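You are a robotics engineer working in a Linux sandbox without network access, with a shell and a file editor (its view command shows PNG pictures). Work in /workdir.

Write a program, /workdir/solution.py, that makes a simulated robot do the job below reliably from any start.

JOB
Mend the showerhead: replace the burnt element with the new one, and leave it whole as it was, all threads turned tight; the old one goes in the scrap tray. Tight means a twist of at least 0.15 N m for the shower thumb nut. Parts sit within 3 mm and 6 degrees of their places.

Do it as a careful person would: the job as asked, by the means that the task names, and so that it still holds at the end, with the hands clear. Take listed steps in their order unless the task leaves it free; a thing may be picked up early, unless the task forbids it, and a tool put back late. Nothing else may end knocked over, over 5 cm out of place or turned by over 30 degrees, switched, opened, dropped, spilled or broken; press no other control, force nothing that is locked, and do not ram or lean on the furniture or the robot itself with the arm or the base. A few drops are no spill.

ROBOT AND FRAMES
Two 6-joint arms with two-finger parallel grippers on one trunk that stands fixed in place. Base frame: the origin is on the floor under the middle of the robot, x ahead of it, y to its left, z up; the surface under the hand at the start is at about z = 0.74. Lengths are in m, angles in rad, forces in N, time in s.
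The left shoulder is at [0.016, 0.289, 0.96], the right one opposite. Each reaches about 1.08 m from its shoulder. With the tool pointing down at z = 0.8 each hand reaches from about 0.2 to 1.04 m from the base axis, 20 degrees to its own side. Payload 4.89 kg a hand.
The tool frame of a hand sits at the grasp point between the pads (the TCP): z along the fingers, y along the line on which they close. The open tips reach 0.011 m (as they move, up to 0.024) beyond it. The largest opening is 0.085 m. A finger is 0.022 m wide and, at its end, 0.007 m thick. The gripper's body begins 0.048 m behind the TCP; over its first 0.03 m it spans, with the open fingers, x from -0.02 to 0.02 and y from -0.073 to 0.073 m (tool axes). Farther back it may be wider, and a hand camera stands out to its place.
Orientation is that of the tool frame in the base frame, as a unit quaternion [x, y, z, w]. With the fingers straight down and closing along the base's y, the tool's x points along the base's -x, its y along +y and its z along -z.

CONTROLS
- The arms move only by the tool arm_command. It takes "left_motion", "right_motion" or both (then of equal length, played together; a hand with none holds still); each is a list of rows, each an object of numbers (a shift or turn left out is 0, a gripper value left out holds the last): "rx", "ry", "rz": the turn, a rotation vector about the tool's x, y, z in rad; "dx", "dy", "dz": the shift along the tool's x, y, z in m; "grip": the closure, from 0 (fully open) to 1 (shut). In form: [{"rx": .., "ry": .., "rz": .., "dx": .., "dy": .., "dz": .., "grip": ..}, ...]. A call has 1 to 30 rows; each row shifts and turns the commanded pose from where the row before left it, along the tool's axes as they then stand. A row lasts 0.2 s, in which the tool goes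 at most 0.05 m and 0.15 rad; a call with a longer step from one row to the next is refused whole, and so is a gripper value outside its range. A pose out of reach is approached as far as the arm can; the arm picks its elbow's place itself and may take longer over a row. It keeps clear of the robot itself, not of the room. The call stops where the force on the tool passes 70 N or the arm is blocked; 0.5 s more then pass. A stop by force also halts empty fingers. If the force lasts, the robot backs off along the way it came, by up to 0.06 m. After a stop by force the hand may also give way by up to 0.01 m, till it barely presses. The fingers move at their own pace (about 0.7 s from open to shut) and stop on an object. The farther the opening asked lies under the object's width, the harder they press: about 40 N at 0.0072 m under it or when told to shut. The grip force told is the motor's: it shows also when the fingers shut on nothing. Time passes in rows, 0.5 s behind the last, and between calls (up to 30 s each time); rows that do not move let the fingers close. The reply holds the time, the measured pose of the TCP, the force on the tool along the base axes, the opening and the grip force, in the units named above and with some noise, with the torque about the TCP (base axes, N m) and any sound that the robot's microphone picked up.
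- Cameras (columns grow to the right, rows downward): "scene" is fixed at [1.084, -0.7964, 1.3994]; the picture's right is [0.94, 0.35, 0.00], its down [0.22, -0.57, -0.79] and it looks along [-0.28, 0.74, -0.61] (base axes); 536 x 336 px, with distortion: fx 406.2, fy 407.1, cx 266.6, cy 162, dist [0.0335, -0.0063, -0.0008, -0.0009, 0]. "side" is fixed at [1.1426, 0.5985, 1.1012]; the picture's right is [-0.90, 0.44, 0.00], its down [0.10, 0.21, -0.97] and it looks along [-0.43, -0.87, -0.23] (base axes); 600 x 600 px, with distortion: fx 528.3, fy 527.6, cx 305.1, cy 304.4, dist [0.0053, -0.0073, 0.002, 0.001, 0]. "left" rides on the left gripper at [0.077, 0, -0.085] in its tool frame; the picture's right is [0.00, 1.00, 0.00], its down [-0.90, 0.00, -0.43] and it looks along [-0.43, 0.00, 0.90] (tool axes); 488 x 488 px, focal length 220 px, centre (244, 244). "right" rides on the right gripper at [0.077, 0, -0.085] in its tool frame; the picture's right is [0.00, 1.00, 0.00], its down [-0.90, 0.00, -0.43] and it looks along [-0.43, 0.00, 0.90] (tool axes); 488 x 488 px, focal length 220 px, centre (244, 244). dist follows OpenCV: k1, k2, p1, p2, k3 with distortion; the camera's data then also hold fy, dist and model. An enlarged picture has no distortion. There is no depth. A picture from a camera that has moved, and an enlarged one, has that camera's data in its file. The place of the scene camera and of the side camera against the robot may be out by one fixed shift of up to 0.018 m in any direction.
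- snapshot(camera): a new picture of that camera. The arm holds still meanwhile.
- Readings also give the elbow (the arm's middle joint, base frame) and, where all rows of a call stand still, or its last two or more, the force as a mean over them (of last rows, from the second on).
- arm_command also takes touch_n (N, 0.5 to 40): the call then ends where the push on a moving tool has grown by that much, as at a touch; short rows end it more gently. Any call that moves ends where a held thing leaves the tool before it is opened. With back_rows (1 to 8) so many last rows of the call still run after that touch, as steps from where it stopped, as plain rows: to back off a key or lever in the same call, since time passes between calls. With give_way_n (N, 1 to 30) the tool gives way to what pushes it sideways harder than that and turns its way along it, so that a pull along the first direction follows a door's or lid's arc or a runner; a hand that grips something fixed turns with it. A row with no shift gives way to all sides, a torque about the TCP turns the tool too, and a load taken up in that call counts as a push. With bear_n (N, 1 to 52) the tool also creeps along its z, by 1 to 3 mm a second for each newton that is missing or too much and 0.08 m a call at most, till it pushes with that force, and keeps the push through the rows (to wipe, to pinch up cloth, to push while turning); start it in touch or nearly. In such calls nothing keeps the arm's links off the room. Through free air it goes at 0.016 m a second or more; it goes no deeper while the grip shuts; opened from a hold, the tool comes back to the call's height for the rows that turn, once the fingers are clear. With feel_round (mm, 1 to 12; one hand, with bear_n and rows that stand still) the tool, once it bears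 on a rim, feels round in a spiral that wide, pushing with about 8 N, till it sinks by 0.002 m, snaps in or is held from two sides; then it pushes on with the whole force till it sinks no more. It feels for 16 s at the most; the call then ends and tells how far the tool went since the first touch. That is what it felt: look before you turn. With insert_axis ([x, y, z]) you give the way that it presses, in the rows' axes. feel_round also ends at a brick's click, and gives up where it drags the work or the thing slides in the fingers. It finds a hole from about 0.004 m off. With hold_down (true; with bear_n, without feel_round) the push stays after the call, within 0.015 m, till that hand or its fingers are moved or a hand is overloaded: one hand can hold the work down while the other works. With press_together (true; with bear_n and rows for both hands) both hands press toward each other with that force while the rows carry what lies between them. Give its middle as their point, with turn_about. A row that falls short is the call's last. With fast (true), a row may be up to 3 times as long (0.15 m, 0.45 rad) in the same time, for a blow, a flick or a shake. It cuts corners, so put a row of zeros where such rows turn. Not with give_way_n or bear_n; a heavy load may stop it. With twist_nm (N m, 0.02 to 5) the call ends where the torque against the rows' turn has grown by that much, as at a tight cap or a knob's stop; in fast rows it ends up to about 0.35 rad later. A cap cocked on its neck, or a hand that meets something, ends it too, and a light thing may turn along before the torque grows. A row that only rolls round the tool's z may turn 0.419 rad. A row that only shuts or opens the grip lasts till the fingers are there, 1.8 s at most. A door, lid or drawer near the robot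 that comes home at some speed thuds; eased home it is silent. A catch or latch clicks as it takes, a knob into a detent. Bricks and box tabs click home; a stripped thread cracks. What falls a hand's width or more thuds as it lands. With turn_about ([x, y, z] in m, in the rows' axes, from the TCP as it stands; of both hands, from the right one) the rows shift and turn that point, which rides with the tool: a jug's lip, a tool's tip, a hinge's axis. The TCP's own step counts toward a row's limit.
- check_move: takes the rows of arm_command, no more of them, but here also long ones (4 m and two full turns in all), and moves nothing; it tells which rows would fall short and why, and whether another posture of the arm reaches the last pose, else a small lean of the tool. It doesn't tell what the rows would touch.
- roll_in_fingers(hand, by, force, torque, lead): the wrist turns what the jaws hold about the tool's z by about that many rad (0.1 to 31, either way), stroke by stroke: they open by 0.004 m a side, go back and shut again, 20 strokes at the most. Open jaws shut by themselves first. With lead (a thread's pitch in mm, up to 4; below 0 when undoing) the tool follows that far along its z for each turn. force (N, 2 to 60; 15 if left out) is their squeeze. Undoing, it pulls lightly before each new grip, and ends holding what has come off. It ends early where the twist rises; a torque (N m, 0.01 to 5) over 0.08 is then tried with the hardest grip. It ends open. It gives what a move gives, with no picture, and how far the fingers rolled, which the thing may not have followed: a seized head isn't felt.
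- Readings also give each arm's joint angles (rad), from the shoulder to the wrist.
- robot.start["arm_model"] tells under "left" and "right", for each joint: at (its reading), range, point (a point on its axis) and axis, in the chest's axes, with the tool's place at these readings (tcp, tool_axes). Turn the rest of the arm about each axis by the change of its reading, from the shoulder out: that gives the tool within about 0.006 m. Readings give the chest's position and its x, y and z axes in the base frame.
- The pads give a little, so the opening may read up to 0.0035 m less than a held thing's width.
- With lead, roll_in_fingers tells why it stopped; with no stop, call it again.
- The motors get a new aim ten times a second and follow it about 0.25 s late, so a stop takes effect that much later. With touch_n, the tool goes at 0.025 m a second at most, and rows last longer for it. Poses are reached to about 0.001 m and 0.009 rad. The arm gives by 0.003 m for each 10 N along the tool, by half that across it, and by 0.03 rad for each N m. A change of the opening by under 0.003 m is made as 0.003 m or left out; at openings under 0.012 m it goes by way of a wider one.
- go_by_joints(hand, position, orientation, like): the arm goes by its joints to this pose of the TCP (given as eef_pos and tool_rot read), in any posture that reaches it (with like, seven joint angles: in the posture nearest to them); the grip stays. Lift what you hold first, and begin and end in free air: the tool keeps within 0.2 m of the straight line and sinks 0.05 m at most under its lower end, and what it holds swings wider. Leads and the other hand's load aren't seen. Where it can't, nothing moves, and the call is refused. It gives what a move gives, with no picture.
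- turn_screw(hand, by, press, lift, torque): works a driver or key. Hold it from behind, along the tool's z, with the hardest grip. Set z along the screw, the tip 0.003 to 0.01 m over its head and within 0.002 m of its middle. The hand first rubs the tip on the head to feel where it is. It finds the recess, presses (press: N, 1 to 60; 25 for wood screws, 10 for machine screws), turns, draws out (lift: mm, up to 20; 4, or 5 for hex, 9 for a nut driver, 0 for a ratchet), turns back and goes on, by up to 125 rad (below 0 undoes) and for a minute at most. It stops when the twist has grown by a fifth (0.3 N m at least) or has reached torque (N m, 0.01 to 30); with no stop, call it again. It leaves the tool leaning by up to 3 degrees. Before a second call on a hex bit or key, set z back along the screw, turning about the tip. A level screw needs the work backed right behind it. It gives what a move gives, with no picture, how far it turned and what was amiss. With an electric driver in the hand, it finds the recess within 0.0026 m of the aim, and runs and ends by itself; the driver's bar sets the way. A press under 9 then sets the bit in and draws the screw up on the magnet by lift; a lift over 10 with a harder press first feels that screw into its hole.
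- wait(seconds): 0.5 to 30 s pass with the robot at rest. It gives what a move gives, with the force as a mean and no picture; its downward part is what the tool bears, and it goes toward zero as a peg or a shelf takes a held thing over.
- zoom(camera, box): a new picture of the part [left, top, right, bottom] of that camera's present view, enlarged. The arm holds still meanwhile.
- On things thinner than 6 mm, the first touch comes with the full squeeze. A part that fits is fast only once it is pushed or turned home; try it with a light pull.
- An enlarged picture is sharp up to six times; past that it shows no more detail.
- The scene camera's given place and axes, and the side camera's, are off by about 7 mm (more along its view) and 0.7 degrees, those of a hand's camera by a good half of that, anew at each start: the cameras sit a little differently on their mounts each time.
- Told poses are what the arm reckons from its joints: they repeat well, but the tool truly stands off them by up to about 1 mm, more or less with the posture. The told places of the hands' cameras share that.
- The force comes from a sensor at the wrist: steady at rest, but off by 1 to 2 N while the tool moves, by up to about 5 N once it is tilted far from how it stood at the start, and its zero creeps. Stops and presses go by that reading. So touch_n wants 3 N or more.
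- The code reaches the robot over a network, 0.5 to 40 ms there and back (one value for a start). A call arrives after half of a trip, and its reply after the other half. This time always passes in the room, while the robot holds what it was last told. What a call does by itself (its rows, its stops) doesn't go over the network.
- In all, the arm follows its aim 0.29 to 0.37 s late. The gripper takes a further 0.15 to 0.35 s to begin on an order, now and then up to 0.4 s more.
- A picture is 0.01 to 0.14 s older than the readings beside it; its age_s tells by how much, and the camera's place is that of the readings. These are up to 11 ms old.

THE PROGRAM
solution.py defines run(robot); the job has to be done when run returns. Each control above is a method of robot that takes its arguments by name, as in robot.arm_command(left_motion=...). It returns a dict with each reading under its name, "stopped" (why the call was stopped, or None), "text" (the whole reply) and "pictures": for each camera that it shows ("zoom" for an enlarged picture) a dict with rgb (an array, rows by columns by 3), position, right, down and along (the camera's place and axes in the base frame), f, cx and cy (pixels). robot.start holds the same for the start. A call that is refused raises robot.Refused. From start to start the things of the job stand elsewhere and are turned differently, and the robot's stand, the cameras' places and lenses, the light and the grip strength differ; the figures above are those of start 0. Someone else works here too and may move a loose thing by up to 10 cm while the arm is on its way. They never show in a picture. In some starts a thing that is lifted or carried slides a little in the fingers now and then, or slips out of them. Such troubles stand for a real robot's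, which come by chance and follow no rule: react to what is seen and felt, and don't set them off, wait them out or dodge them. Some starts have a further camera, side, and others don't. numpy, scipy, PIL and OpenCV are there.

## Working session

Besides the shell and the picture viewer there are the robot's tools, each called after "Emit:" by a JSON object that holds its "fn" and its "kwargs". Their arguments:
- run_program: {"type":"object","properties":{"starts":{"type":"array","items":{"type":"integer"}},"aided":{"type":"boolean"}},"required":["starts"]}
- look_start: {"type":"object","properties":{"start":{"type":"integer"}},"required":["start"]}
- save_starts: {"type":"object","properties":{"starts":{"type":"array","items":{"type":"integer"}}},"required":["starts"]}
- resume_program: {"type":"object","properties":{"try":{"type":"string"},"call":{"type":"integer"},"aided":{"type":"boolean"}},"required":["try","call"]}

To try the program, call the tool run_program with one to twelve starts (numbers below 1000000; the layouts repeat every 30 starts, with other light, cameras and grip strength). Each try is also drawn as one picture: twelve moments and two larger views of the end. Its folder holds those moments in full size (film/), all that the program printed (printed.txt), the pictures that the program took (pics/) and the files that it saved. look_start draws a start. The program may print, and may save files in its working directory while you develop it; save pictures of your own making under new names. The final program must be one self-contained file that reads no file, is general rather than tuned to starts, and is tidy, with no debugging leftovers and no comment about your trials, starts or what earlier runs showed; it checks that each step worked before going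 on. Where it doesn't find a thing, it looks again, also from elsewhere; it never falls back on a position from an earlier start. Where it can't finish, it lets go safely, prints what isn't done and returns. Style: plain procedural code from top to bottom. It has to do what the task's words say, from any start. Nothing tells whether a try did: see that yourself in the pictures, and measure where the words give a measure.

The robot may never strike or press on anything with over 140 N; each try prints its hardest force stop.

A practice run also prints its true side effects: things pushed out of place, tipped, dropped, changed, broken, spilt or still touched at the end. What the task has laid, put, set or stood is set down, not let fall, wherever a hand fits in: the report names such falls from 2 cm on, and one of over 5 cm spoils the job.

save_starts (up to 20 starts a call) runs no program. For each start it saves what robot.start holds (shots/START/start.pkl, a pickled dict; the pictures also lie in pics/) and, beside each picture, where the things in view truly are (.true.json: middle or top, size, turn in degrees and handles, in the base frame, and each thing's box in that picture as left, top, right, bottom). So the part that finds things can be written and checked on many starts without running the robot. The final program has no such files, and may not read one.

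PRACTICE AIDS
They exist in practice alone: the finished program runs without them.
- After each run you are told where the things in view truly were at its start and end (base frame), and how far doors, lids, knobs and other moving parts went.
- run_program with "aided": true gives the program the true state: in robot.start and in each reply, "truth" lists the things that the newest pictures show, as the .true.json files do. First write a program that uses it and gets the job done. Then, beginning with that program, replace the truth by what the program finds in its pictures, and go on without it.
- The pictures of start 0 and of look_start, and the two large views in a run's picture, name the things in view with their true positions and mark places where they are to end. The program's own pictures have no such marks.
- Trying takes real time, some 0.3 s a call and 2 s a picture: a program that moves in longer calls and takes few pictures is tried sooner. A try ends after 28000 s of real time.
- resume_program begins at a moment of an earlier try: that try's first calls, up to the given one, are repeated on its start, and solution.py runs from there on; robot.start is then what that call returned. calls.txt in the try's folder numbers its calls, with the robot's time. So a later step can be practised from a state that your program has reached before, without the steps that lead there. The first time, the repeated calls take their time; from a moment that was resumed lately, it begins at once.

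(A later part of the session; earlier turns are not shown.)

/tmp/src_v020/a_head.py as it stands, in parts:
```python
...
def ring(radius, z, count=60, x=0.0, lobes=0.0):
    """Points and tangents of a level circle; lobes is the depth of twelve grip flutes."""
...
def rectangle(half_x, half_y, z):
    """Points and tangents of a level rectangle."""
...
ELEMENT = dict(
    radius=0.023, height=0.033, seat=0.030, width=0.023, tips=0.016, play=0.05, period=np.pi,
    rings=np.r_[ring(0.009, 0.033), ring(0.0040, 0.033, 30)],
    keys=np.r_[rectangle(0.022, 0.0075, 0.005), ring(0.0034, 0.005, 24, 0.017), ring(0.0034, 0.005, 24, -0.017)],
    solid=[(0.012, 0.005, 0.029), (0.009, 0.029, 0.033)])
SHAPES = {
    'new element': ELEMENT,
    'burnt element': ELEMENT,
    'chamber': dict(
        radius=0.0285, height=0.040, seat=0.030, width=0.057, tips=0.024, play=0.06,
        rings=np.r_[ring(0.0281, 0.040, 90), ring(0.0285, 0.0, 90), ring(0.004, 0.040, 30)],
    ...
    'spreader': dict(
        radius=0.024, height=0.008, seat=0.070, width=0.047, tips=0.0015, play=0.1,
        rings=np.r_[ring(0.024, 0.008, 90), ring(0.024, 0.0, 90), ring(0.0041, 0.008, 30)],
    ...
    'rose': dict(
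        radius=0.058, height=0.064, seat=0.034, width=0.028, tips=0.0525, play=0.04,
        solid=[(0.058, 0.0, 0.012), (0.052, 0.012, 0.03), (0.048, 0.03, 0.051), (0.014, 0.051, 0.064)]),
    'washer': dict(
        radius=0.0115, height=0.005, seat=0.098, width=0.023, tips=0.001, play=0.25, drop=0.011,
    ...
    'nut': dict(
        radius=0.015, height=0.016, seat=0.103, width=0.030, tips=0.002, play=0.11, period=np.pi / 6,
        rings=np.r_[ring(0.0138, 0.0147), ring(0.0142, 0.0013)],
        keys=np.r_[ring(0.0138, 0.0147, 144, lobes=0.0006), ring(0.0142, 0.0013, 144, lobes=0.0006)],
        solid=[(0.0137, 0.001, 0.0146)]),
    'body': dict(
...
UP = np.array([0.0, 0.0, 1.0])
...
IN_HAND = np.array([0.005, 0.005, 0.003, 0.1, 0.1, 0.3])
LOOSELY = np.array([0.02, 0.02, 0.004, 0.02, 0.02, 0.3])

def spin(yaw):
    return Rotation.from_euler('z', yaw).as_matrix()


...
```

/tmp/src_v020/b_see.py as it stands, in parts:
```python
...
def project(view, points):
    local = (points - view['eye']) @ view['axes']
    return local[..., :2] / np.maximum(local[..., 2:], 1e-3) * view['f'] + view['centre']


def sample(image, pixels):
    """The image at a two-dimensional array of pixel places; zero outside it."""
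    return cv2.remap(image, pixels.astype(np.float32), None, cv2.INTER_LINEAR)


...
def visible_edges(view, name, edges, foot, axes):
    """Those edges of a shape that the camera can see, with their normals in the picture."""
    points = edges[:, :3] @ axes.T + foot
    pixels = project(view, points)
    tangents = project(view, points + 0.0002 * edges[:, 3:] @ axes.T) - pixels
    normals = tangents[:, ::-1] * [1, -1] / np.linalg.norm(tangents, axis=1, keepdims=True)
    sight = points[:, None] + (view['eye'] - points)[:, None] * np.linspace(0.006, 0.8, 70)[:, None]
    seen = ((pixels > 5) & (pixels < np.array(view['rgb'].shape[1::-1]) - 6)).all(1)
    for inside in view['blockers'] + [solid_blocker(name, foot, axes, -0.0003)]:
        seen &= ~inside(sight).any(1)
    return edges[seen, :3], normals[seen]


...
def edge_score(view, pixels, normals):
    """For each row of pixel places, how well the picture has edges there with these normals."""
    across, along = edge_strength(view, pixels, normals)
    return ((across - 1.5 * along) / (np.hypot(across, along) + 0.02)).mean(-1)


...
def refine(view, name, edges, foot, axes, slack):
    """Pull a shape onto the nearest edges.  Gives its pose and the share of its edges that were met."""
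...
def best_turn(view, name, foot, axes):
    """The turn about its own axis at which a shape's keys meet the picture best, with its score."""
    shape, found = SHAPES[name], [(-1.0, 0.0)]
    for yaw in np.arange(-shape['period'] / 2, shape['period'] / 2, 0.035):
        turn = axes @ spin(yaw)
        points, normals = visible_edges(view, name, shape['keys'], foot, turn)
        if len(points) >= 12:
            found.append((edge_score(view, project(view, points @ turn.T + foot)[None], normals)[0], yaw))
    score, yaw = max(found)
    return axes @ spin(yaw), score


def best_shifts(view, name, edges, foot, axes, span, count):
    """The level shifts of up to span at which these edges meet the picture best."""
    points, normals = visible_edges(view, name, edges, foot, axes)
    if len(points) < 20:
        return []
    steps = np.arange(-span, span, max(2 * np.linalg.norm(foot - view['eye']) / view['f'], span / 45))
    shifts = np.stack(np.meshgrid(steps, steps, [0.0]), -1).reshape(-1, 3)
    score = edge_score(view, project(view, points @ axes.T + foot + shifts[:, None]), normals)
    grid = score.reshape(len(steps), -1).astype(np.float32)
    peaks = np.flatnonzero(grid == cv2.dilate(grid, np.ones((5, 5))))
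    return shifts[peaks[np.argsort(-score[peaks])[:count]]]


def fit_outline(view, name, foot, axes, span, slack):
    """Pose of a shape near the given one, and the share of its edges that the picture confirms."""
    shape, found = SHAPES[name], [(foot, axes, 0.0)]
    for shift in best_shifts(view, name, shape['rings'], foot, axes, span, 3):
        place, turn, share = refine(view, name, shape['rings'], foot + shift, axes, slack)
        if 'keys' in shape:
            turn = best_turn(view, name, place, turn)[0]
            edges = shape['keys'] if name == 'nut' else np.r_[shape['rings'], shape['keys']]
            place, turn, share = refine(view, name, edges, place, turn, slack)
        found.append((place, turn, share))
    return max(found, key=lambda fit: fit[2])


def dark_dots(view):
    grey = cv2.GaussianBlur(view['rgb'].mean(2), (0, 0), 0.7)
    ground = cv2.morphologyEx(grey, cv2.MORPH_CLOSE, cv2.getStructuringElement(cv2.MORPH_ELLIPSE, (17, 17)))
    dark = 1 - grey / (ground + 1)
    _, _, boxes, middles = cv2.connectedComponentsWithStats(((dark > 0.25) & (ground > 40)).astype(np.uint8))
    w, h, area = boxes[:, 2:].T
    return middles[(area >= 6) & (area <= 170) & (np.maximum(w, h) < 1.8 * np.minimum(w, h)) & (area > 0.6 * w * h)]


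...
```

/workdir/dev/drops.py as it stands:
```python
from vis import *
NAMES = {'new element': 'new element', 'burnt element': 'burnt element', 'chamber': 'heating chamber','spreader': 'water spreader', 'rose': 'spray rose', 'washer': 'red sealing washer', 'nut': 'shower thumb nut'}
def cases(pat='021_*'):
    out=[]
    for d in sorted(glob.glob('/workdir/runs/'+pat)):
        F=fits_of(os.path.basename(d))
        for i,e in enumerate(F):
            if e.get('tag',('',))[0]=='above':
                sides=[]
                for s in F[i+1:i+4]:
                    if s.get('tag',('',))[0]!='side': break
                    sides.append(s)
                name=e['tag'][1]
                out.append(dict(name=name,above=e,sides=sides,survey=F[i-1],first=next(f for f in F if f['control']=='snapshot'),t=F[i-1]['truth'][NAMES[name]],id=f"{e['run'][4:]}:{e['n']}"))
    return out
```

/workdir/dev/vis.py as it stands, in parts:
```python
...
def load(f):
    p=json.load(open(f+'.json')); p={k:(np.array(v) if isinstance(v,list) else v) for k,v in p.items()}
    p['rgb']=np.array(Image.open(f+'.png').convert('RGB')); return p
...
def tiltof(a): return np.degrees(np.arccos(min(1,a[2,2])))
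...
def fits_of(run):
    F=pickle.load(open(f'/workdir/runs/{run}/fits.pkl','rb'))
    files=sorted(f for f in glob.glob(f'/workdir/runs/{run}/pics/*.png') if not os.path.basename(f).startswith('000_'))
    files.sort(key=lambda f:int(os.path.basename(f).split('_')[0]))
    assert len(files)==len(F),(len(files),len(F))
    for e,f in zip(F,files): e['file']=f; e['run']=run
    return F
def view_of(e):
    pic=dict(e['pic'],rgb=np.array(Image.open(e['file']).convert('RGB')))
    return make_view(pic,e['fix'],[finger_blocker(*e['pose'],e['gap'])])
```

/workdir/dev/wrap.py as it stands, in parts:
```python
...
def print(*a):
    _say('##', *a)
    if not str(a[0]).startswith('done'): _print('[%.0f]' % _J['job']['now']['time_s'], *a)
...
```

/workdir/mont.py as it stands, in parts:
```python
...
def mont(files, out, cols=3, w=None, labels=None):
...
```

View /workdir/m.png

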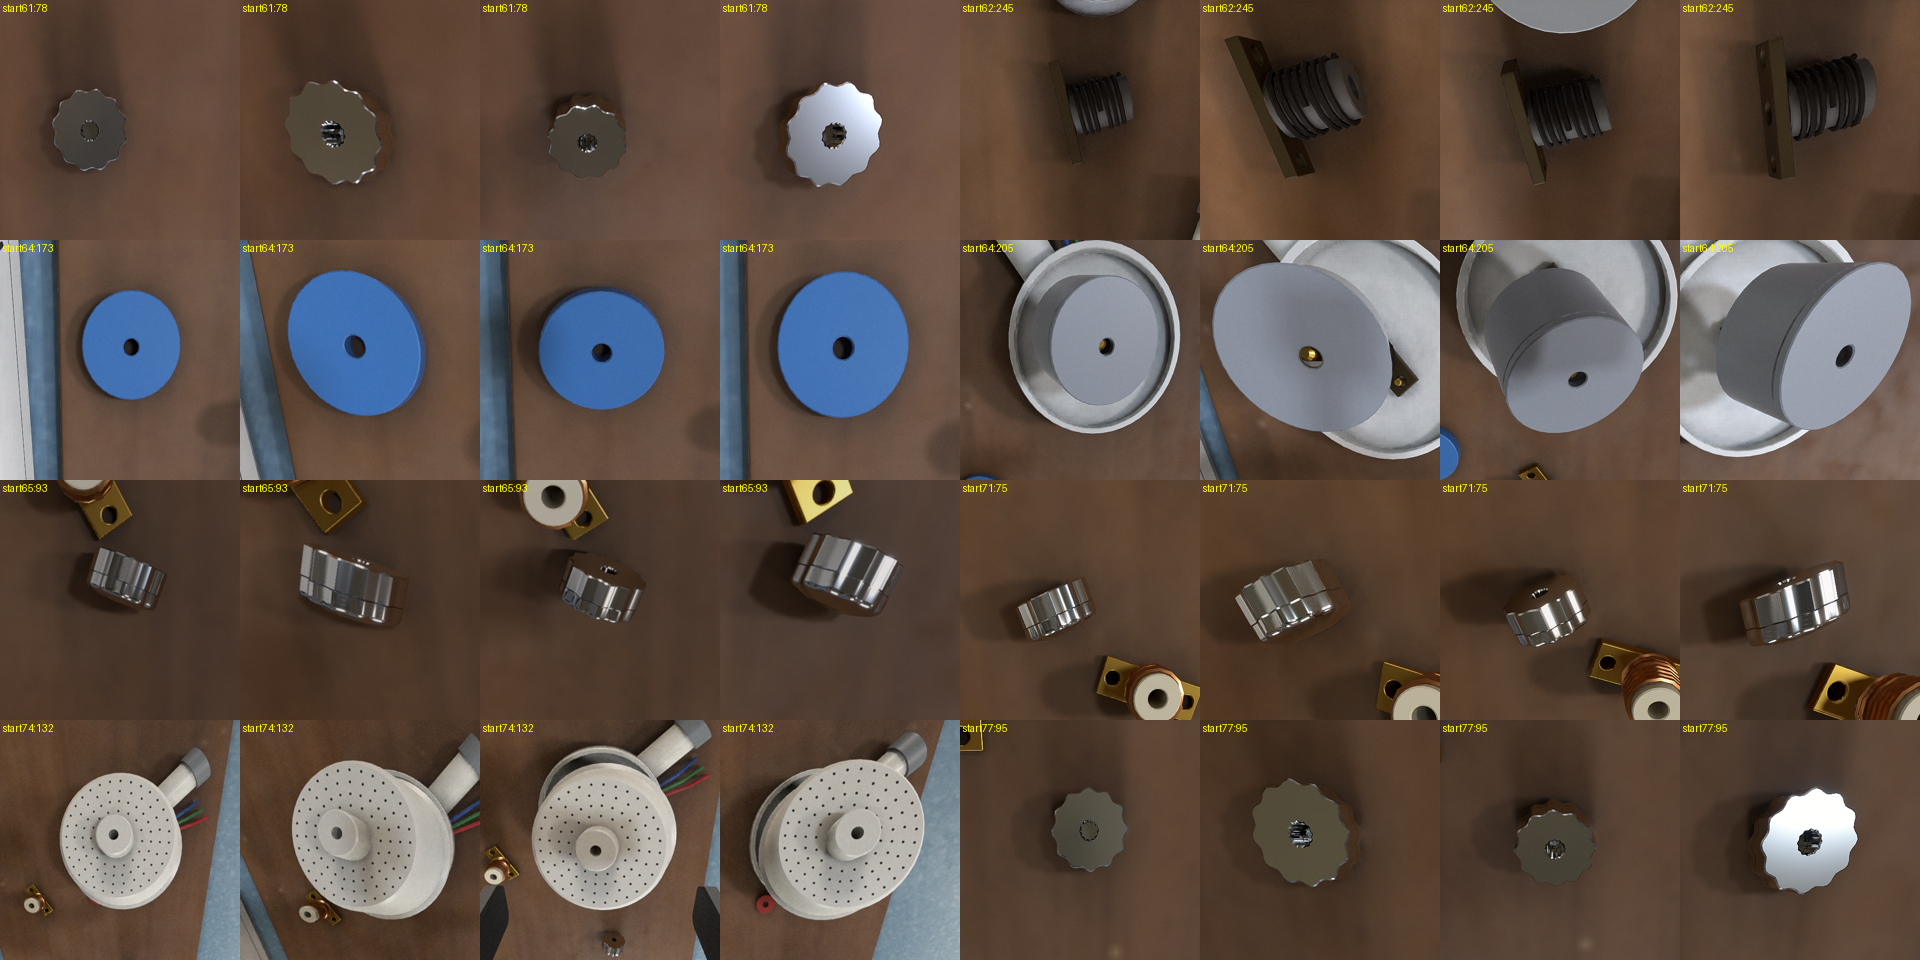

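```bash
cd /workdir; export PYTHONPATH=$PYTHONPATH:/workdir:/workdir/dev; python3 - <<'E'
s=open('src/a_head.py').read()
s=s.replace('''radius=0.058, height=0.064, seat=0.034, width=0.028, tips=0.0525, play=0.04,
''','''radius=0.058, height=0.064, seat=0.034, width=0.028, tips=0.0525, play=0.04,
        rings=np.r_[ring(0.058, 0.0, 90), ring(0.048, 0.051, 90), ring(0.014, 0.064, 40), ring(0.004, 0.064, 20)],
''')
s=s.replace('''LOOSELY = np''','''ANYHOW = np.array([0.01, 0.01, 0.02, 0.3, 0.3, 0.3])
LOOSELY = np''')
open('src/a_head.py','w').write(s)
s=open('src/b_see.py').read()
s=s.replace('''def dark_dots(view):''','''def outline(view, name, foot, axes):
    """A shape's edges, with the lines along which its sides turn away from the camera."""
    shape, (x, y, _) = SHAPES[name], (view['eye'] - foot) @ axes
    edges = [shape['rings']] + [shape['keys']] * ('element' in name and 1) if 'element' in name else [shape['rings']]
    for radius, bottom, top in shape['solid']:
        for side in (-1, 1) if np.hypot(x, y) > 1.2 * radius else ():
            a = np.arctan2(y, x) + side * np.arccos(radius / np.hypot(x, y))
            edges.append([(radius * np.cos(a), radius * np.sin(a), z, 0, 0, 1) for z in np.arange(bottom, top, radius / 15)])
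    return np.concatenate(edges)


def depth_of(name, axes):
    """How far a part reaches below its middle."""
    return SHAPES[name]['radius'] * np.hypot(*axes[:2, 2]) + SHAPES[name]['height'] / 2 * abs(axes[2, 2])


def fit_anyhow(view, name, place, span):
    """The best few poses of a part that lies in any way at a place, or on something there."""
    shape, found = SHAPES[name], []
    scale = min(20 * np.linalg.norm(view['eye'] - place) / view['f'] / shape['radius'], 1.0)
    coarse = dict(view, rgb=cv2.resize(view['rgb'], None, fx=scale, fy=scale, interpolation=cv2.INTER_AREA),
                  f=view['f'] * scale, centre=(view['centre'] + 0.5) * scale - 0.5)
    coarse.pop('slopes', None)
    for tilt in np.arange(0, 2.0 if 'element' in name else 1.6, 0.195):
        for heading in np.linspace(0, 2 * np.pi, int(32 * np.sin(tilt)) + 1, endpoint=False):
            axes = Rotation.from_euler('ZX', [heading, tilt]).as_matrix()
            for lift in np.arange(0, 0.11, 0.025):
                middle = place + (view['eye'] - place) * (lift + depth_of(name, axes)) / (view['eye'][2] - place[2])
                foot = middle - axes[:, 2] * shape['height'] / 2
                edges = outline(view, name, foot, axes)
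                found += [(score, foot + shift, axes) for shift, score in best_shifts(coarse, name, edges, foot, axes, span, 1)]
    fits = []
    for _, foot, axes in sorted(found, key=lambda guess: -guess[0])[:25]:
        for picture in (coarse, view):
            foot, axes, share = refine(picture, name, outline(view, name, foot, axes), foot, axes, ANYHOW)
        fits.append((foot, axes, share))
    return sorted(fits, key=lambda fit: -fit[2])


def dark_dots(view):''')
s=s.replace('''    return shifts[peaks[np.argsort(-score[peaks])[:count]]]''','''    return [(shifts[k], score[k]) for k in peaks[np.argsort(-score[peaks])[:count]]]''')
s=s.replace("for shift in best_shifts(","for shift, _ in best_shifts(")
s=s.replace('"""The level shifts of up to span at which these edges meet the picture best."""','"""The level shifts of up to span at which these edges meet the picture best, with their scores."""')
open('src/b_see.py','w').write(s)
E
cat > dev/t_any.py <<'E'
from drops import *
from multiprocessing import Pool
C=[c for c in cases() if c['sides']]
def work(c):
    v=view_of(c['above']); t=c['t']; name=c['name']; t0=time.time()
    mid=v['eye']+v['axes']@np.r_[(np.array([244,244])-v['centre'])/v['f'],1]
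    ray=mid-v['eye']; place=v['eye']+ray*(c['above']['level']-v['eye'][2])/ray[2]
    fits=fit_anyhow(v,name,place,0.025)
    f=fits[0]; m=f[0]+f[1][:,2]*SHAPES[name]['height']/2
    return fits,f"{c['id']} {name[:6]} q{f[2]:.2f} tilt {tiltof(f[1]):.0f}/{t['tilt']} err {((m-t['centre'])*1e3).round(0)} t{time.time()-t0:.0f}"
if __name__=='__main__':
    R=Pool(8).map(work,C); ims=[]
    for c,(fits,txt) in zip(C,R):
        print(txt); v=view_of(c['above']); f=fits[0]; im=v['picture']['rgb'].copy()
        P,_=visible_edges(v,c['name'],outline(v,c['name'],*f[:2]),*f[:2])
        for u in project(v,P@f[1].T+f[0]): cv2.circle(im,tuple(int(q) for q in u+.5),1,(0,255,0),-1)
        ims.append(Image.fromarray(im[70:420,70:420]).resize((240,240)))
    mont(ims,'m.png',8,0,[c['id'] for c in C]); pickle.dump(R,open('/tmp/any.pkl','wb'))
E
nproc; OMP_NUM_THREADS=1 python3 dev/t_any.py
```

```text
2
start61:78 nut q0.49 tilt 24/180 err [-2. -1. 22.] t92
start61:135 rose q0.79 tilt 5/5 err [ 0. -0.  2.] t29
start62:245 burnt  q0.60 tilt 92/90 err [-4. -3.  7.] t169
start63:95 nut q0.44 tilt 33/90 err [ 1. -0.  4.] t99
start64:94 nut q0.63 tilt 23/90 err [-15.  20.  82.] t103
start64:173 spread q0.88 tilt 5/180 err [-0. -1.  1.] t66
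start64:205 chambe q0.64 tilt 13/22 err [11. -5.  3.] t61
start65:93 nut q0.68 tilt 90/90 err [1. 0. 9.] t107
start65:285 burnt  q0.65 tilt 87/90 err [ -3.  22. 114.] t167
start67:94 nut q0.67 tilt 17/90 err [-5. -3. -7.] t118
start67:279 new el q0.72 tilt 93/90 err [-0. -1.  5.] t172
start69:188 spread q0.93 tilt 7/0 err [-0. -1.  0.] t65
start69:222 chambe q0.84 tilt 90/90 err [ 0. -0.  0.] t60
start69:257 burnt  q0.69 tilt 94/110 err [ 2.  7. 14.] t160
start71:75 nut q0.56 tilt 88/90 err [-1. -0. -7.] t118
start71:196 chambe q0.89 tilt 22/21 err [ 1. -1. -0.] t59
start73:75 nut q0.46 tilt 89/90 err [ 1. -1. 13.] t97
start73:196 chambe q0.66 tilt 12/18 err [10. -2.  4.] t53
start74:75 nut q0.49 tilt 92/90 err [ 2.  1. 10.] t83
start74:132 rose q0.63 tilt 17/15 err [ 1. -0.  1.] t26
start77:95 nut q0.43 tilt 0/180 err [-0. -1.  4.] t59
start77:288 burnt  q0.56 tilt 87/90 err [-30.  12. 109.] t66
```

View /workdir/m.png

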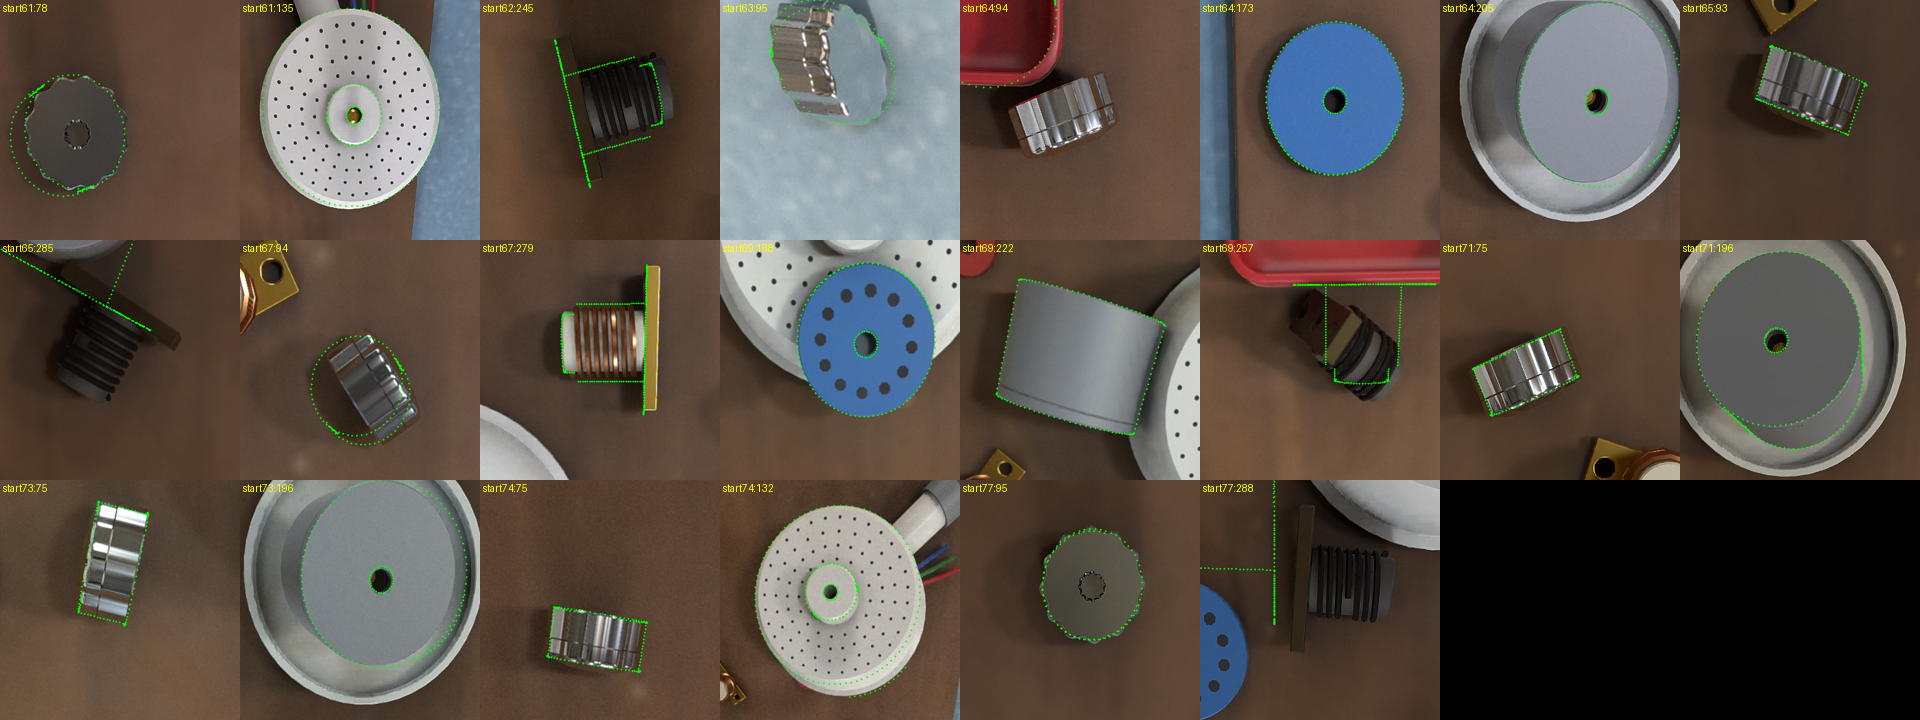

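```bash
cd /workdir; export PYTHONPATH=$PYTHONPATH:/workdir:/workdir/dev; python3 - <<'E'
s=open('src/b_see.py').read()
a=s.index('def outline(view'); b=s.index('def dark_dots')
s=s[:a]+'''def outline(view, name, foot, axes):
    """The visible edges of a part in any pose, with the lines along which its sides turn away."""
    shape, (x, y, _) = SHAPES[name], (view['eye'] - foot) @ axes
    edges = [shape['rings'][::2], shape.get('plate', np.zeros((0, 6)))]
    for radius, bottom, top in shape['solid']:
        for side in (-1, 1) if np.hypot(x, y) > 1.2 * radius else ():
            a = np.arctan2(y, x) + side * np.arccos(radius / np.hypot(x, y))
            edges.append([(radius * np.cos(a), radius * np.sin(a), z, 0, 0, 1)
                          for z in np.arange(bottom, top, shape['radius'] / 12)])
    return visible_edges(view, name, np.concatenate(edges), foot, axes)


def depth_of(name, axes):
    """How far a part reaches below its middle."""
    shape = SHAPES[name]
    return shape['solid'][0][0] * np.hypot(*axes[:2, 2]) + shape['height'] / 2 * abs(axes[2, 2])


def shrunk(view, scale):
    small = dict(view, rgb=cv2.resize(view['rgb'], None, fx=scale, fy=scale, interpolation=cv2.INTER_AREA),
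                 f=view['f'] * scale, centre=(view['centre'] + 0.5) * scale - 0.5)
    small.pop('slopes', None)
    return small


def best_pose(views, name, middle, axes, shifts, turns=np.zeros((1, 3))):
    """Of these changes to a part's pose, the one that suits the views best: its score, middle and axes."""
    half, score = SHAPES[name]['height'] / 2 * UP, 0.0
    turned = Rotation.from_rotvec(turns).as_matrix() @ axes
    for view in views:
        points, normals = outline(view, name, middle - axes @ half, axes)
        if len(points) >= 15:
            places = (points - half) @ turned.transpose(0, 2, 1) + (middle + shifts)[:, None]
            score = score + edge_score(view, project(view, places), normals) / len(views)
    best = np.argmax(score)
    return np.max(score), middle + shifts[best], turned[best % len(turns)]


def fit_anyhow(views, name, place, span):
    """Foot, axes and score of a part that lies in any way at a place, or on something there.

    The first view, from above, gives guesses; the others tell their heights and choose among them."""
    shape, eye = SHAPES[name], views[0]['eye']
    pixel = shape['radius'] / FINE
    views = [shrunk(view, min(np.linalg.norm(view['eye'] - place - 0.03 * UP) / view['f'] / pixel, 1.0)) for view in views]
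    steps = np.arange(-span, span, 2 * pixel)
    level_shifts = np.stack(np.meshgrid(steps, steps, [0.0]), -1).reshape(-1, 3)
    guesses = []
    for tilt in np.arange(0, 1.6, np.pi / 16):
        for heading in np.linspace(0, 2 * np.pi, int(32 * np.sin(tilt)) + 1, endpoint=False):
            axes = Rotation.from_euler('ZX', [heading, tilt]).as_matrix()
            for lift in (0.0, 0.04, 0.08):
                middle = place + (eye - place) * (lift + depth_of(name, axes)) / (eye - place)[2]
                _, middle, _ = best_pose(views[:1], name, middle, axes, level_shifts)
                rises = np.arange(-0.02 if lift else -0.01, 0.03, 3 * pixel)[:, None]
                guesses.append(best_pose(views, name, middle, axes, rises * (eye - middle) / (eye - middle)[2]))
    chance = np.random.default_rng(0)
    for count, size in ((24, 1.5), (16, 1.5), (12, 1.0), (8, 0.7), (4, 0.5), (4, 0.3), (2, 0.2)):
        shifts, turns = chance.normal(0, size, (2, 500, 3)) * (np.arange(500) > 0)[:, None]
        guesses = [best_pose(views, name, middle, axes, shifts * pixel * [1, 1, 2], turns * 0.06)
                   for _, middle, axes in sorted(guesses, key=lambda guess: -guess[0])[:count]]
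    score, middle, axes = max(guesses, key=lambda guess: guess[0])
    return middle - axes[:, 2] * shape['height'] / 2, axes, score


'''+s[b:]
s=s.replace('''    return [(shifts[k], score[k]) for k in peaks[np.argsort(-score[peaks])[:count]]]''','''    return shifts[peaks[np.argsort(-score[peaks])[:count]]]''')
s=s.replace("for shift, _ in best_shifts(","for shift in best_shifts(")
s=s.replace('meet the picture best, with their scores."""','meet the picture best."""')
open('src/b_see.py','w').write(s)
s=open('src/a_head.py').read()
s=s.replace("ANYHOW = np.array([0.01, 0.01, 0.02, 0.3, 0.3, 0.3])\n","FINE = 24\n")
s=s.replace('''    solid=[(0.012, 0.005, 0.029), (0.009''','''    plate=np.r_[rectangle(0.022, 0.0075, 0.0), rectangle(0.022, 0.0075, 0.005)][::4],
    solid=[(0.012, 0.005, 0.029), (0.009''')
open('src/a_head.py','w').write(s)
E
cat > dev/t_any.py <<'E'
from drops import *
from multiprocessing import Pool
C=[c for c in cases() if c['sides']]
if len(sys.argv)>1: C=[c for c in C if any(a in c['name'] for a in sys.argv[1:])]
def work(c):
    V=[view_of(e) for e in [c['above']]+c['sides']]; v=V[0]; t=c['t']; name=c['name']; t0=time.time()
    mid=v['eye']+v['axes']@np.r_[(np.array([244,244])-v['centre'])/v['f'],1]
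    ray=mid-v['eye']; place=v['eye']+ray*(c['above']['level']-v['eye'][2])/ray[2]
    f=fit_anyhow(V,name,place,0.02); m=f[0]+f[1][:,2]*SHAPES[name]['height']/2
    return f,f"{c['id'][5:]} {name[:6]} q{f[2]:.2f} tilt {tiltof(f[1]):.0f}/{t['tilt']} err {((m-t['centre'])*1e3).round(0)} t{time.time()-t0:.0f}"
if __name__=='__main__':
    R=Pool(2).map(work,C,1); ims=[]
    for c,(f,txt) in zip(C,R):
        print(txt); v=view_of(c['sides'][0]); im=v['picture']['rgb'].copy()
        P,_=outline(v,c['name'],*f[:2])
        for u in project(v,P@f[1].T+f[0]): cv2.circle(im,tuple(int(q) for q in u+.5),2,(0,255,0),-1)
        ims.append(Image.fromarray(im[40:450,40:450]).resize((200,200)))
    mont(ims,'m.png',8,0,[c['id'] for c in C]); pickle.dump({c['id']:r[0] for c,r in zip(C,R)},open('/tmp/any.pkl','wb'))
E
OMP_NUM_THREADS=1 python3 dev/t_any.py
```

```text
61:78 nut q0.35 tilt 19/180 err [-0. -2.  3.] t9
61:135 rose q0.49 tilt 6/5 err [ 0. -1. -1.] t5
62:245 burnt  q0.23 tilt 89/90 err [-4.  0.  0.] t8
63:95 nut q0.29 tilt 89/90 err [-4. -0. -2.] t7
64:94 nut q0.32 tilt 88/90 err [-1.  0.  1.] t7
64:173 spread q0.79 tilt 2/180 err [ 0. -1. -1.] t6
64:205 chambe q0.51 tilt 22/22 err [-0. -0.  1.] t6
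65:93 nut q0.24 tilt 89/90 err [ 0.  0. -1.] t6
65:285 burnt  q0.16 tilt 71/90 err [ 1.  1. -1.] t7
67:94 nut q0.28 tilt 19/90 err [ -7.  -3. -18.] t6
67:279 new el q0.30 tilt 91/90 err [ 0.  0. -0.] t7
69:188 spread q0.66 tilt 3/0 err [-0. -1. -1.] t5
69:222 chambe q0.53 tilt 90/90 err [-0. -0. -2.] t6
69:257 burnt  q0.24 tilt 96/110 err [6. 7. 3.] t8
71:75 nut q0.23 tilt 87/90 err [-1.  0. -1.] t8
71:196 chambe q0.49 tilt 21/21 err [ 0. -1. -0.] t6
73:75 nut q0.25 tilt 89/90 err [ 2. -0.  3.] t8
73:196 chambe q0.50 tilt 18/18 err [ 0.  0. -0.] t6
74:75 nut q0.20 tilt 8/90 err [1. 5. 3.] t8
74:132 rose q0.50 tilt 17/15 err [ 1. -1. -1.] t5
77:95 nut q0.38 tilt 13/180 err [ 0. -3.  1.] t6
77:288 burnt  q0.21 tilt 79/90 err [-2. -1. -5.] t8
```

```bash
cd /workdir; export PYTHONPATH=$PYTHONPATH:/workdir:/workdir/dev; python3 - <<'E'
s=open('src/a_head.py').read()
s=s.replace('''    plate=np.r_[rectangle(0.022, 0.0075, 0.0), rectangle(0.022, 0.0075, 0.005)][::4],
''','''    grain=np.concatenate([rectangle(0.022, 0.0075, z)[::4] for z in (0.0, 0.005)]
                         + [ring(0.012, z, 24) for z in (0.008, 0.013, 0.018, 0.023, 0.028)]),
''')
s=s.replace('''        solid=[(0.0137, 0.001, 0.0146)]),''','''        grain=np.concatenate([np.c_[ring(0.014, z, 30)[:, :3], np.tile([0, 0, 1], (30, 1))] for z in (0.004, 0.007, 0.01)]),
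        solid=[(0.0137, 0.001, 0.0146)]),''')
open('src/a_head.py','w').write(s)
s=open('src/b_see.py').read()
s=s.replace("shape.get('plate'","shape.get('grain'")
open('src/b_see.py','w').write(s)
E
OMP_NUM_THREADS=1 python3 dev/t_any.py nut elem
```

```text
61:78 nut q0.17 tilt 22/180 err [-0.  2. 12.] t14
62:245 burnt  q0.08 tilt 10/90 err [ 1.  0. 81.] t14
63:95 nut q0.27 tilt 89/90 err [-4. -0. -1.] t14
64:94 nut q0.38 tilt 88/90 err [-1. -0.  2.] t14
65:93 nut q0.33 tilt 88/90 err [ 0.  0. -1.] t13
65:285 burnt  q0.08 tilt 24/90 err [-10.   1.  -1.] t13
67:94 nut q0.31 tilt 86/90 err [-1. -1.  2.] t13
67:279 new el q0.21 tilt 65/90 err [-17. -31.  58.] t12
69:257 burnt  q0.15 tilt 49/110 err [ 4. -4. -3.] t14
71:75 nut q0.32 tilt 88/90 err [-1. -1.  0.] t11
73:75 nut q0.33 tilt 89/90 err [ 2. -0.  3.] t13
74:75 nut q0.30 tilt 88/90 err [1. 1. 1.] t14
77:95 nut q0.20 tilt 39/180 err [0. 0. 6.] t13
77:288 burnt  q0.14 tilt 34/90 err [ -1. -16.  79.] t13
```

```bash
cd /workdir; export PYTHONPATH=$PYTHONPATH:/workdir:/workdir/dev
python3 - <<'E'
s=open('src/a_head.py').read()
s=s.replace('''    grain=np.concatenate([rectangle(0.022, 0.0075, z)[::4] for z in (0.0, 0.005)]
                         + [ring(0.012, z, 24) for z in (0.008, 0.013, 0.018, 0.023, 0.028)]),
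''','''    sides=np.r_[rectangle(0.022, 0.0075, 0.0), rectangle(0.022, 0.0075, 0.005)][::4],
''')
s=s.replace('''        grain=np.concatenate([np.c_[ring(0.014, z, 30)[:, :3], np.tile([0, 0, 1], (30, 1))] for z in (0.004, 0.007, 0.01)]),
''','''        sides=np.array([(x, y, z, 0, 0, 1) for x, y in ring(0.014, 0.0, 30)[:, :2] for z in (0.004, 0.007, 0.01)]),
''')
s=s.replace("tips=0.024, play=0.06,","tips=0.024, play=0.06, mark=(0.004, 0.040),")
s=s.replace("tips=0.0015, play=0.1,","tips=0.0015, play=0.1, mark=(0.0175, 0.008),")
s=s.replace("play=0.11, period=np.pi / 6,","play=0.11, mark=(0.0035, 0.0),\n        period=np.pi / 6,")
open('src/a_head.py','w').write(s)
s=open('src/b_see.py').read()
s=s.replace("shape.get('grain'","shape.get('sides'")
s=s.replace('''    normals = tangents[:, ::-1] * [1, -1] / np.linalg.norm(tangents, axis=1, keepdims=True)
''','''    lengths = np.linalg.norm(tangents, axis=1) + 1e-9
    normals = tangents[:, ::-1] * [1, -1] / lengths[:, None]
''')
s=s.replace('''    seen = ((pixels > 5) & (pixels < np.array(view['rgb'].shape[1::-1]) - 6)).all(1)
''','''    seen = ((pixels > 5) & (pixels < np.array(view['rgb'].shape[1::-1]) - 6)).all(1) & (lengths > lengths.max() / 2)
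''')
s=s.replace('''    for shift in best_shifts(view, name, shape['rings'], foot, axes, span, 3):
        place, turn, share = refine(view, name, shape['rings'], foot + shift, axes, slack)
        if 'keys' in shape:
            turn = best_turn(view, name, place, turn)[0]
            edges = shape['keys'] if name == 'nut' else np.r_[shape['rings'], shape['keys']]
            place, turn, share = refine(view, name, edges, place, turn, slack)
        found.append((place, turn, share))
''','''    for lift in np.unique((np.arange(-3, 3.1, 1.5) * slack[2]).round(3)):
        for shift in best_shifts(view, name, shape['rings'], foot + lift * UP, axes, span, 3):
            place, turn, share = refine(view, name, shape['rings'], foot + lift * UP + shift, axes, slack)
            if 'keys' in shape:
                turn = best_turn(view, name, place, turn)
                edges = shape['keys'] if name == 'nut' else np.r_[shape['rings'], shape['keys']]
                place, turn, share = refine(view, name, edges, place, turn, slack)
            found.append((place, turn, share - 0.06 * (lift != 0)))
''')
s=s.replace('''meet the picture best, with its score."""''','''meet the picture best."""''')
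s=s.replace('''    score, yaw = max(found)
    return axes @ spin(yaw), score
''','''    return axes @ spin(max(found)[1])
''')
s=s.replace("    for tilt in np.arange(0, 1.6, np.pi / 16):\n        for heading in np.linspace(0, 2 * np.pi, int(32 * np.sin(tilt)) + 1, endpoint=False):",
"    for tilt in np.arange(0, 1.6, np.pi / 16):\n        count = 32 if shape is ELEMENT else int(32 * np.sin(tilt)) + 1\n        for heading in np.linspace(0, 2 * np.pi, count, endpoint=False):")
s=s.replace('''def dark_dots(view):''','''def mark_strength(view, name, foot, axes):
    """How squarely the camera faces a part's marked end, and how much pattern it sees at the mark."""
    radius, z = SHAPES[name]['mark']
    points = np.array([ring(radius + off, z, 96)[:, :3] for off in (-0.0007, 0.0, 0.0007)]) @ axes.T + foot
    sight = view['eye'] - points.mean((0, 1))
    view = shrunk(view, min(np.linalg.norm(sight) / view['f'] / 0.00025, 1.0))
    shade = np.log(view['rgb'] + 30)
    pattern = np.abs(cv2.GaussianBlur(shade, (0, 0), 1.0) - cv2.GaussianBlur(shade, (0, 0), 4.0)).mean(2)
    return sight @ axes[:, 2] / np.linalg.norm(sight) * (1 if z else -1), sample(pattern, project(view, points)).mean()


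def right_way_round(views, name, foot, axes):
    """Of the two poses that give a part the same outline, the one that agrees with its mark."""
    poses = [(foot, axes), (foot + axes[:, 2] * SHAPES[name]['height'], axes * [1, -1, -1])]
    if 'mark' not in SHAPES[name]:
        return poses[0]
    _, strength, k = max((*mark_strength(view, name, *poses[k]), k) for view in views for k in (0, 1))
    return poses[k if strength > 0.04 else 1 - k]


def dark_dots(view):''')
open('src/b_see.py','w').write(s)
E
OMP_NUM_THREADS=1 python3 dev/t_any.py | cut -c1-60 | paste - - ; cat > dev/t_mark.py <<'E'
from drops import *
P=pickle.load(open('/tmp/any.pkl','rb'))
def st(V,name,foot,axes):
    poses=[(foot, axes), (foot + axes[:, 2] * SHAPES[name]['height'], axes * [1, -1, -1])]
    return [sorted(((round(a,2),round(b,3)) for a,b in (mark_strength(v,name,*poses[k]) for v in V)))[-1] for k in (0,1)]
for c in cases():
    if c['sides'] and 'mark' in SHAPES[c['name']]:
        V=[view_of(e) for e in [c['above']]+c['sides']]
        print(c['id'],c['name'],c['t']['tilt'],np.array(st(V,c['name'],*P[c['id']][:2]),float).ravel())
S={}
for d in sorted(glob.glob('runs/020_*')+glob.glob('runs/016_*')):
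    for e in fits_of(os.path.basename(d)):
        for f in e['fits']:
            if 'mark' in SHAPES[f['name']] and f['result'][2]>.45 and f['result'][0][2]<.755:
                S.setdefault(f['name'],[]).append(max(st([view_of(e)],f['name'],*f['result'][:2]))[1])
for k,v in S.items(): print(k,len(v),np.percentile(v,[0,5,50,95,100]))
E
python3 dev/t_mark.py
```

```text
61:78 nut q0.31 tilt 8/180 err [ 1. -0.  2.] t9	61:135 rose q0.51 tilt 6/5 err [ 0. -1. -1.] t4
62:245 burnt  q0.28 tilt 93/90 err [-4. -2. -0.] t8	63:95 nut q0.27 tilt 89/90 err [-4. -0. -1.] t9
64:94 nut q0.47 tilt 87/90 err [-0. -1.  2.] t9	64:173 spread q0.79 tilt 2/180 err [ 0. -1. -1.] t4
64:205 chambe q0.54 tilt 22/22 err [-0. -0. -0.] t4	65:93 nut q0.41 tilt 89/90 err [-1.  0.  3.] t10
65:285 burnt  q0.25 tilt 72/90 err [ 0.  1. -1.] t8	67:94 nut q0.39 tilt 86/90 err [-0. -1.  2.] t11
67:279 new el q0.42 tilt 91/90 err [ 0.  0. -0.] t9	69:188 spread q0.66 tilt 4/0 err [-0. -1. -1.] t5
69:222 chambe q0.67 tilt 89/90 err [-0. -0. -1.] t5	69:257 burnt  q0.22 tilt 93/110 err [-10.   6. -10.] t9
71:75 nut q0.40 tilt 87/90 err [-1. -1.  1.] t10	71:196 chambe q0.47 tilt 22/21 err [ 1. -1. -0.] t5
73:75 nut q0.41 tilt 90/90 err [1. 0. 2.] t11	73:196 chambe q0.50 tilt 18/18 err [0. 0. 0.] t5
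74:75 nut q0.38 tilt 88/90 err [0. 1. 4.] t10	74:132 rose q0.51 tilt 17/15 err [ 1. -0. -1.] t4
77:95 nut q0.34 tilt 15/180 err [-0. -3. -0.] t9	77:288 burnt  q0.30 tilt 78/90 err [-2. -1. -4.] t8
start61:78 nut 180 [-0.91   0.015  0.99   0.042]
start63:95 nut 90 [-0.55   0.037  0.59   0.004]
start64:94 nut 90 [0.26  0.076 0.17  0.014]
start64:173 spreader 180 [ 1.     0.004 -0.95   0.004]
start64:205 chamber 22 [ 0.97   0.136 -0.72   0.005]
start65:93 nut 90 [0.29  0.154 0.13  0.022]
start67:94 nut 90 [0.2   0.192 0.25  0.014]
start69:188 spreader 0 [ 1.     0.06  -0.88   0.033]
start69:222 chamber 90 [0.03  0.141 0.29  0.03 ]
start71:75 nut 90 [0.27  0.175 0.16  0.011]
start71:196 chamber 21 [ 0.96   0.14  -0.8    0.032]
start73:75 nut 90 [0.34  0.177 0.34  0.009]
start73:196 chamber 18 [ 0.99   0.115 -0.74   0.008]
start74:75 nut 90 [0.31  0.161 0.06  0.047]
start77:95 nut 180 [-0.9    0.042  0.99   0.123]
nut 46 [0.007 0.008 0.01  0.015 0.015]
spreader 47 [0.055 0.056 0.062 0.066 0.067]
chamber 48 [0.166  0.1824 0.1995 0.224  0.232 ]
```

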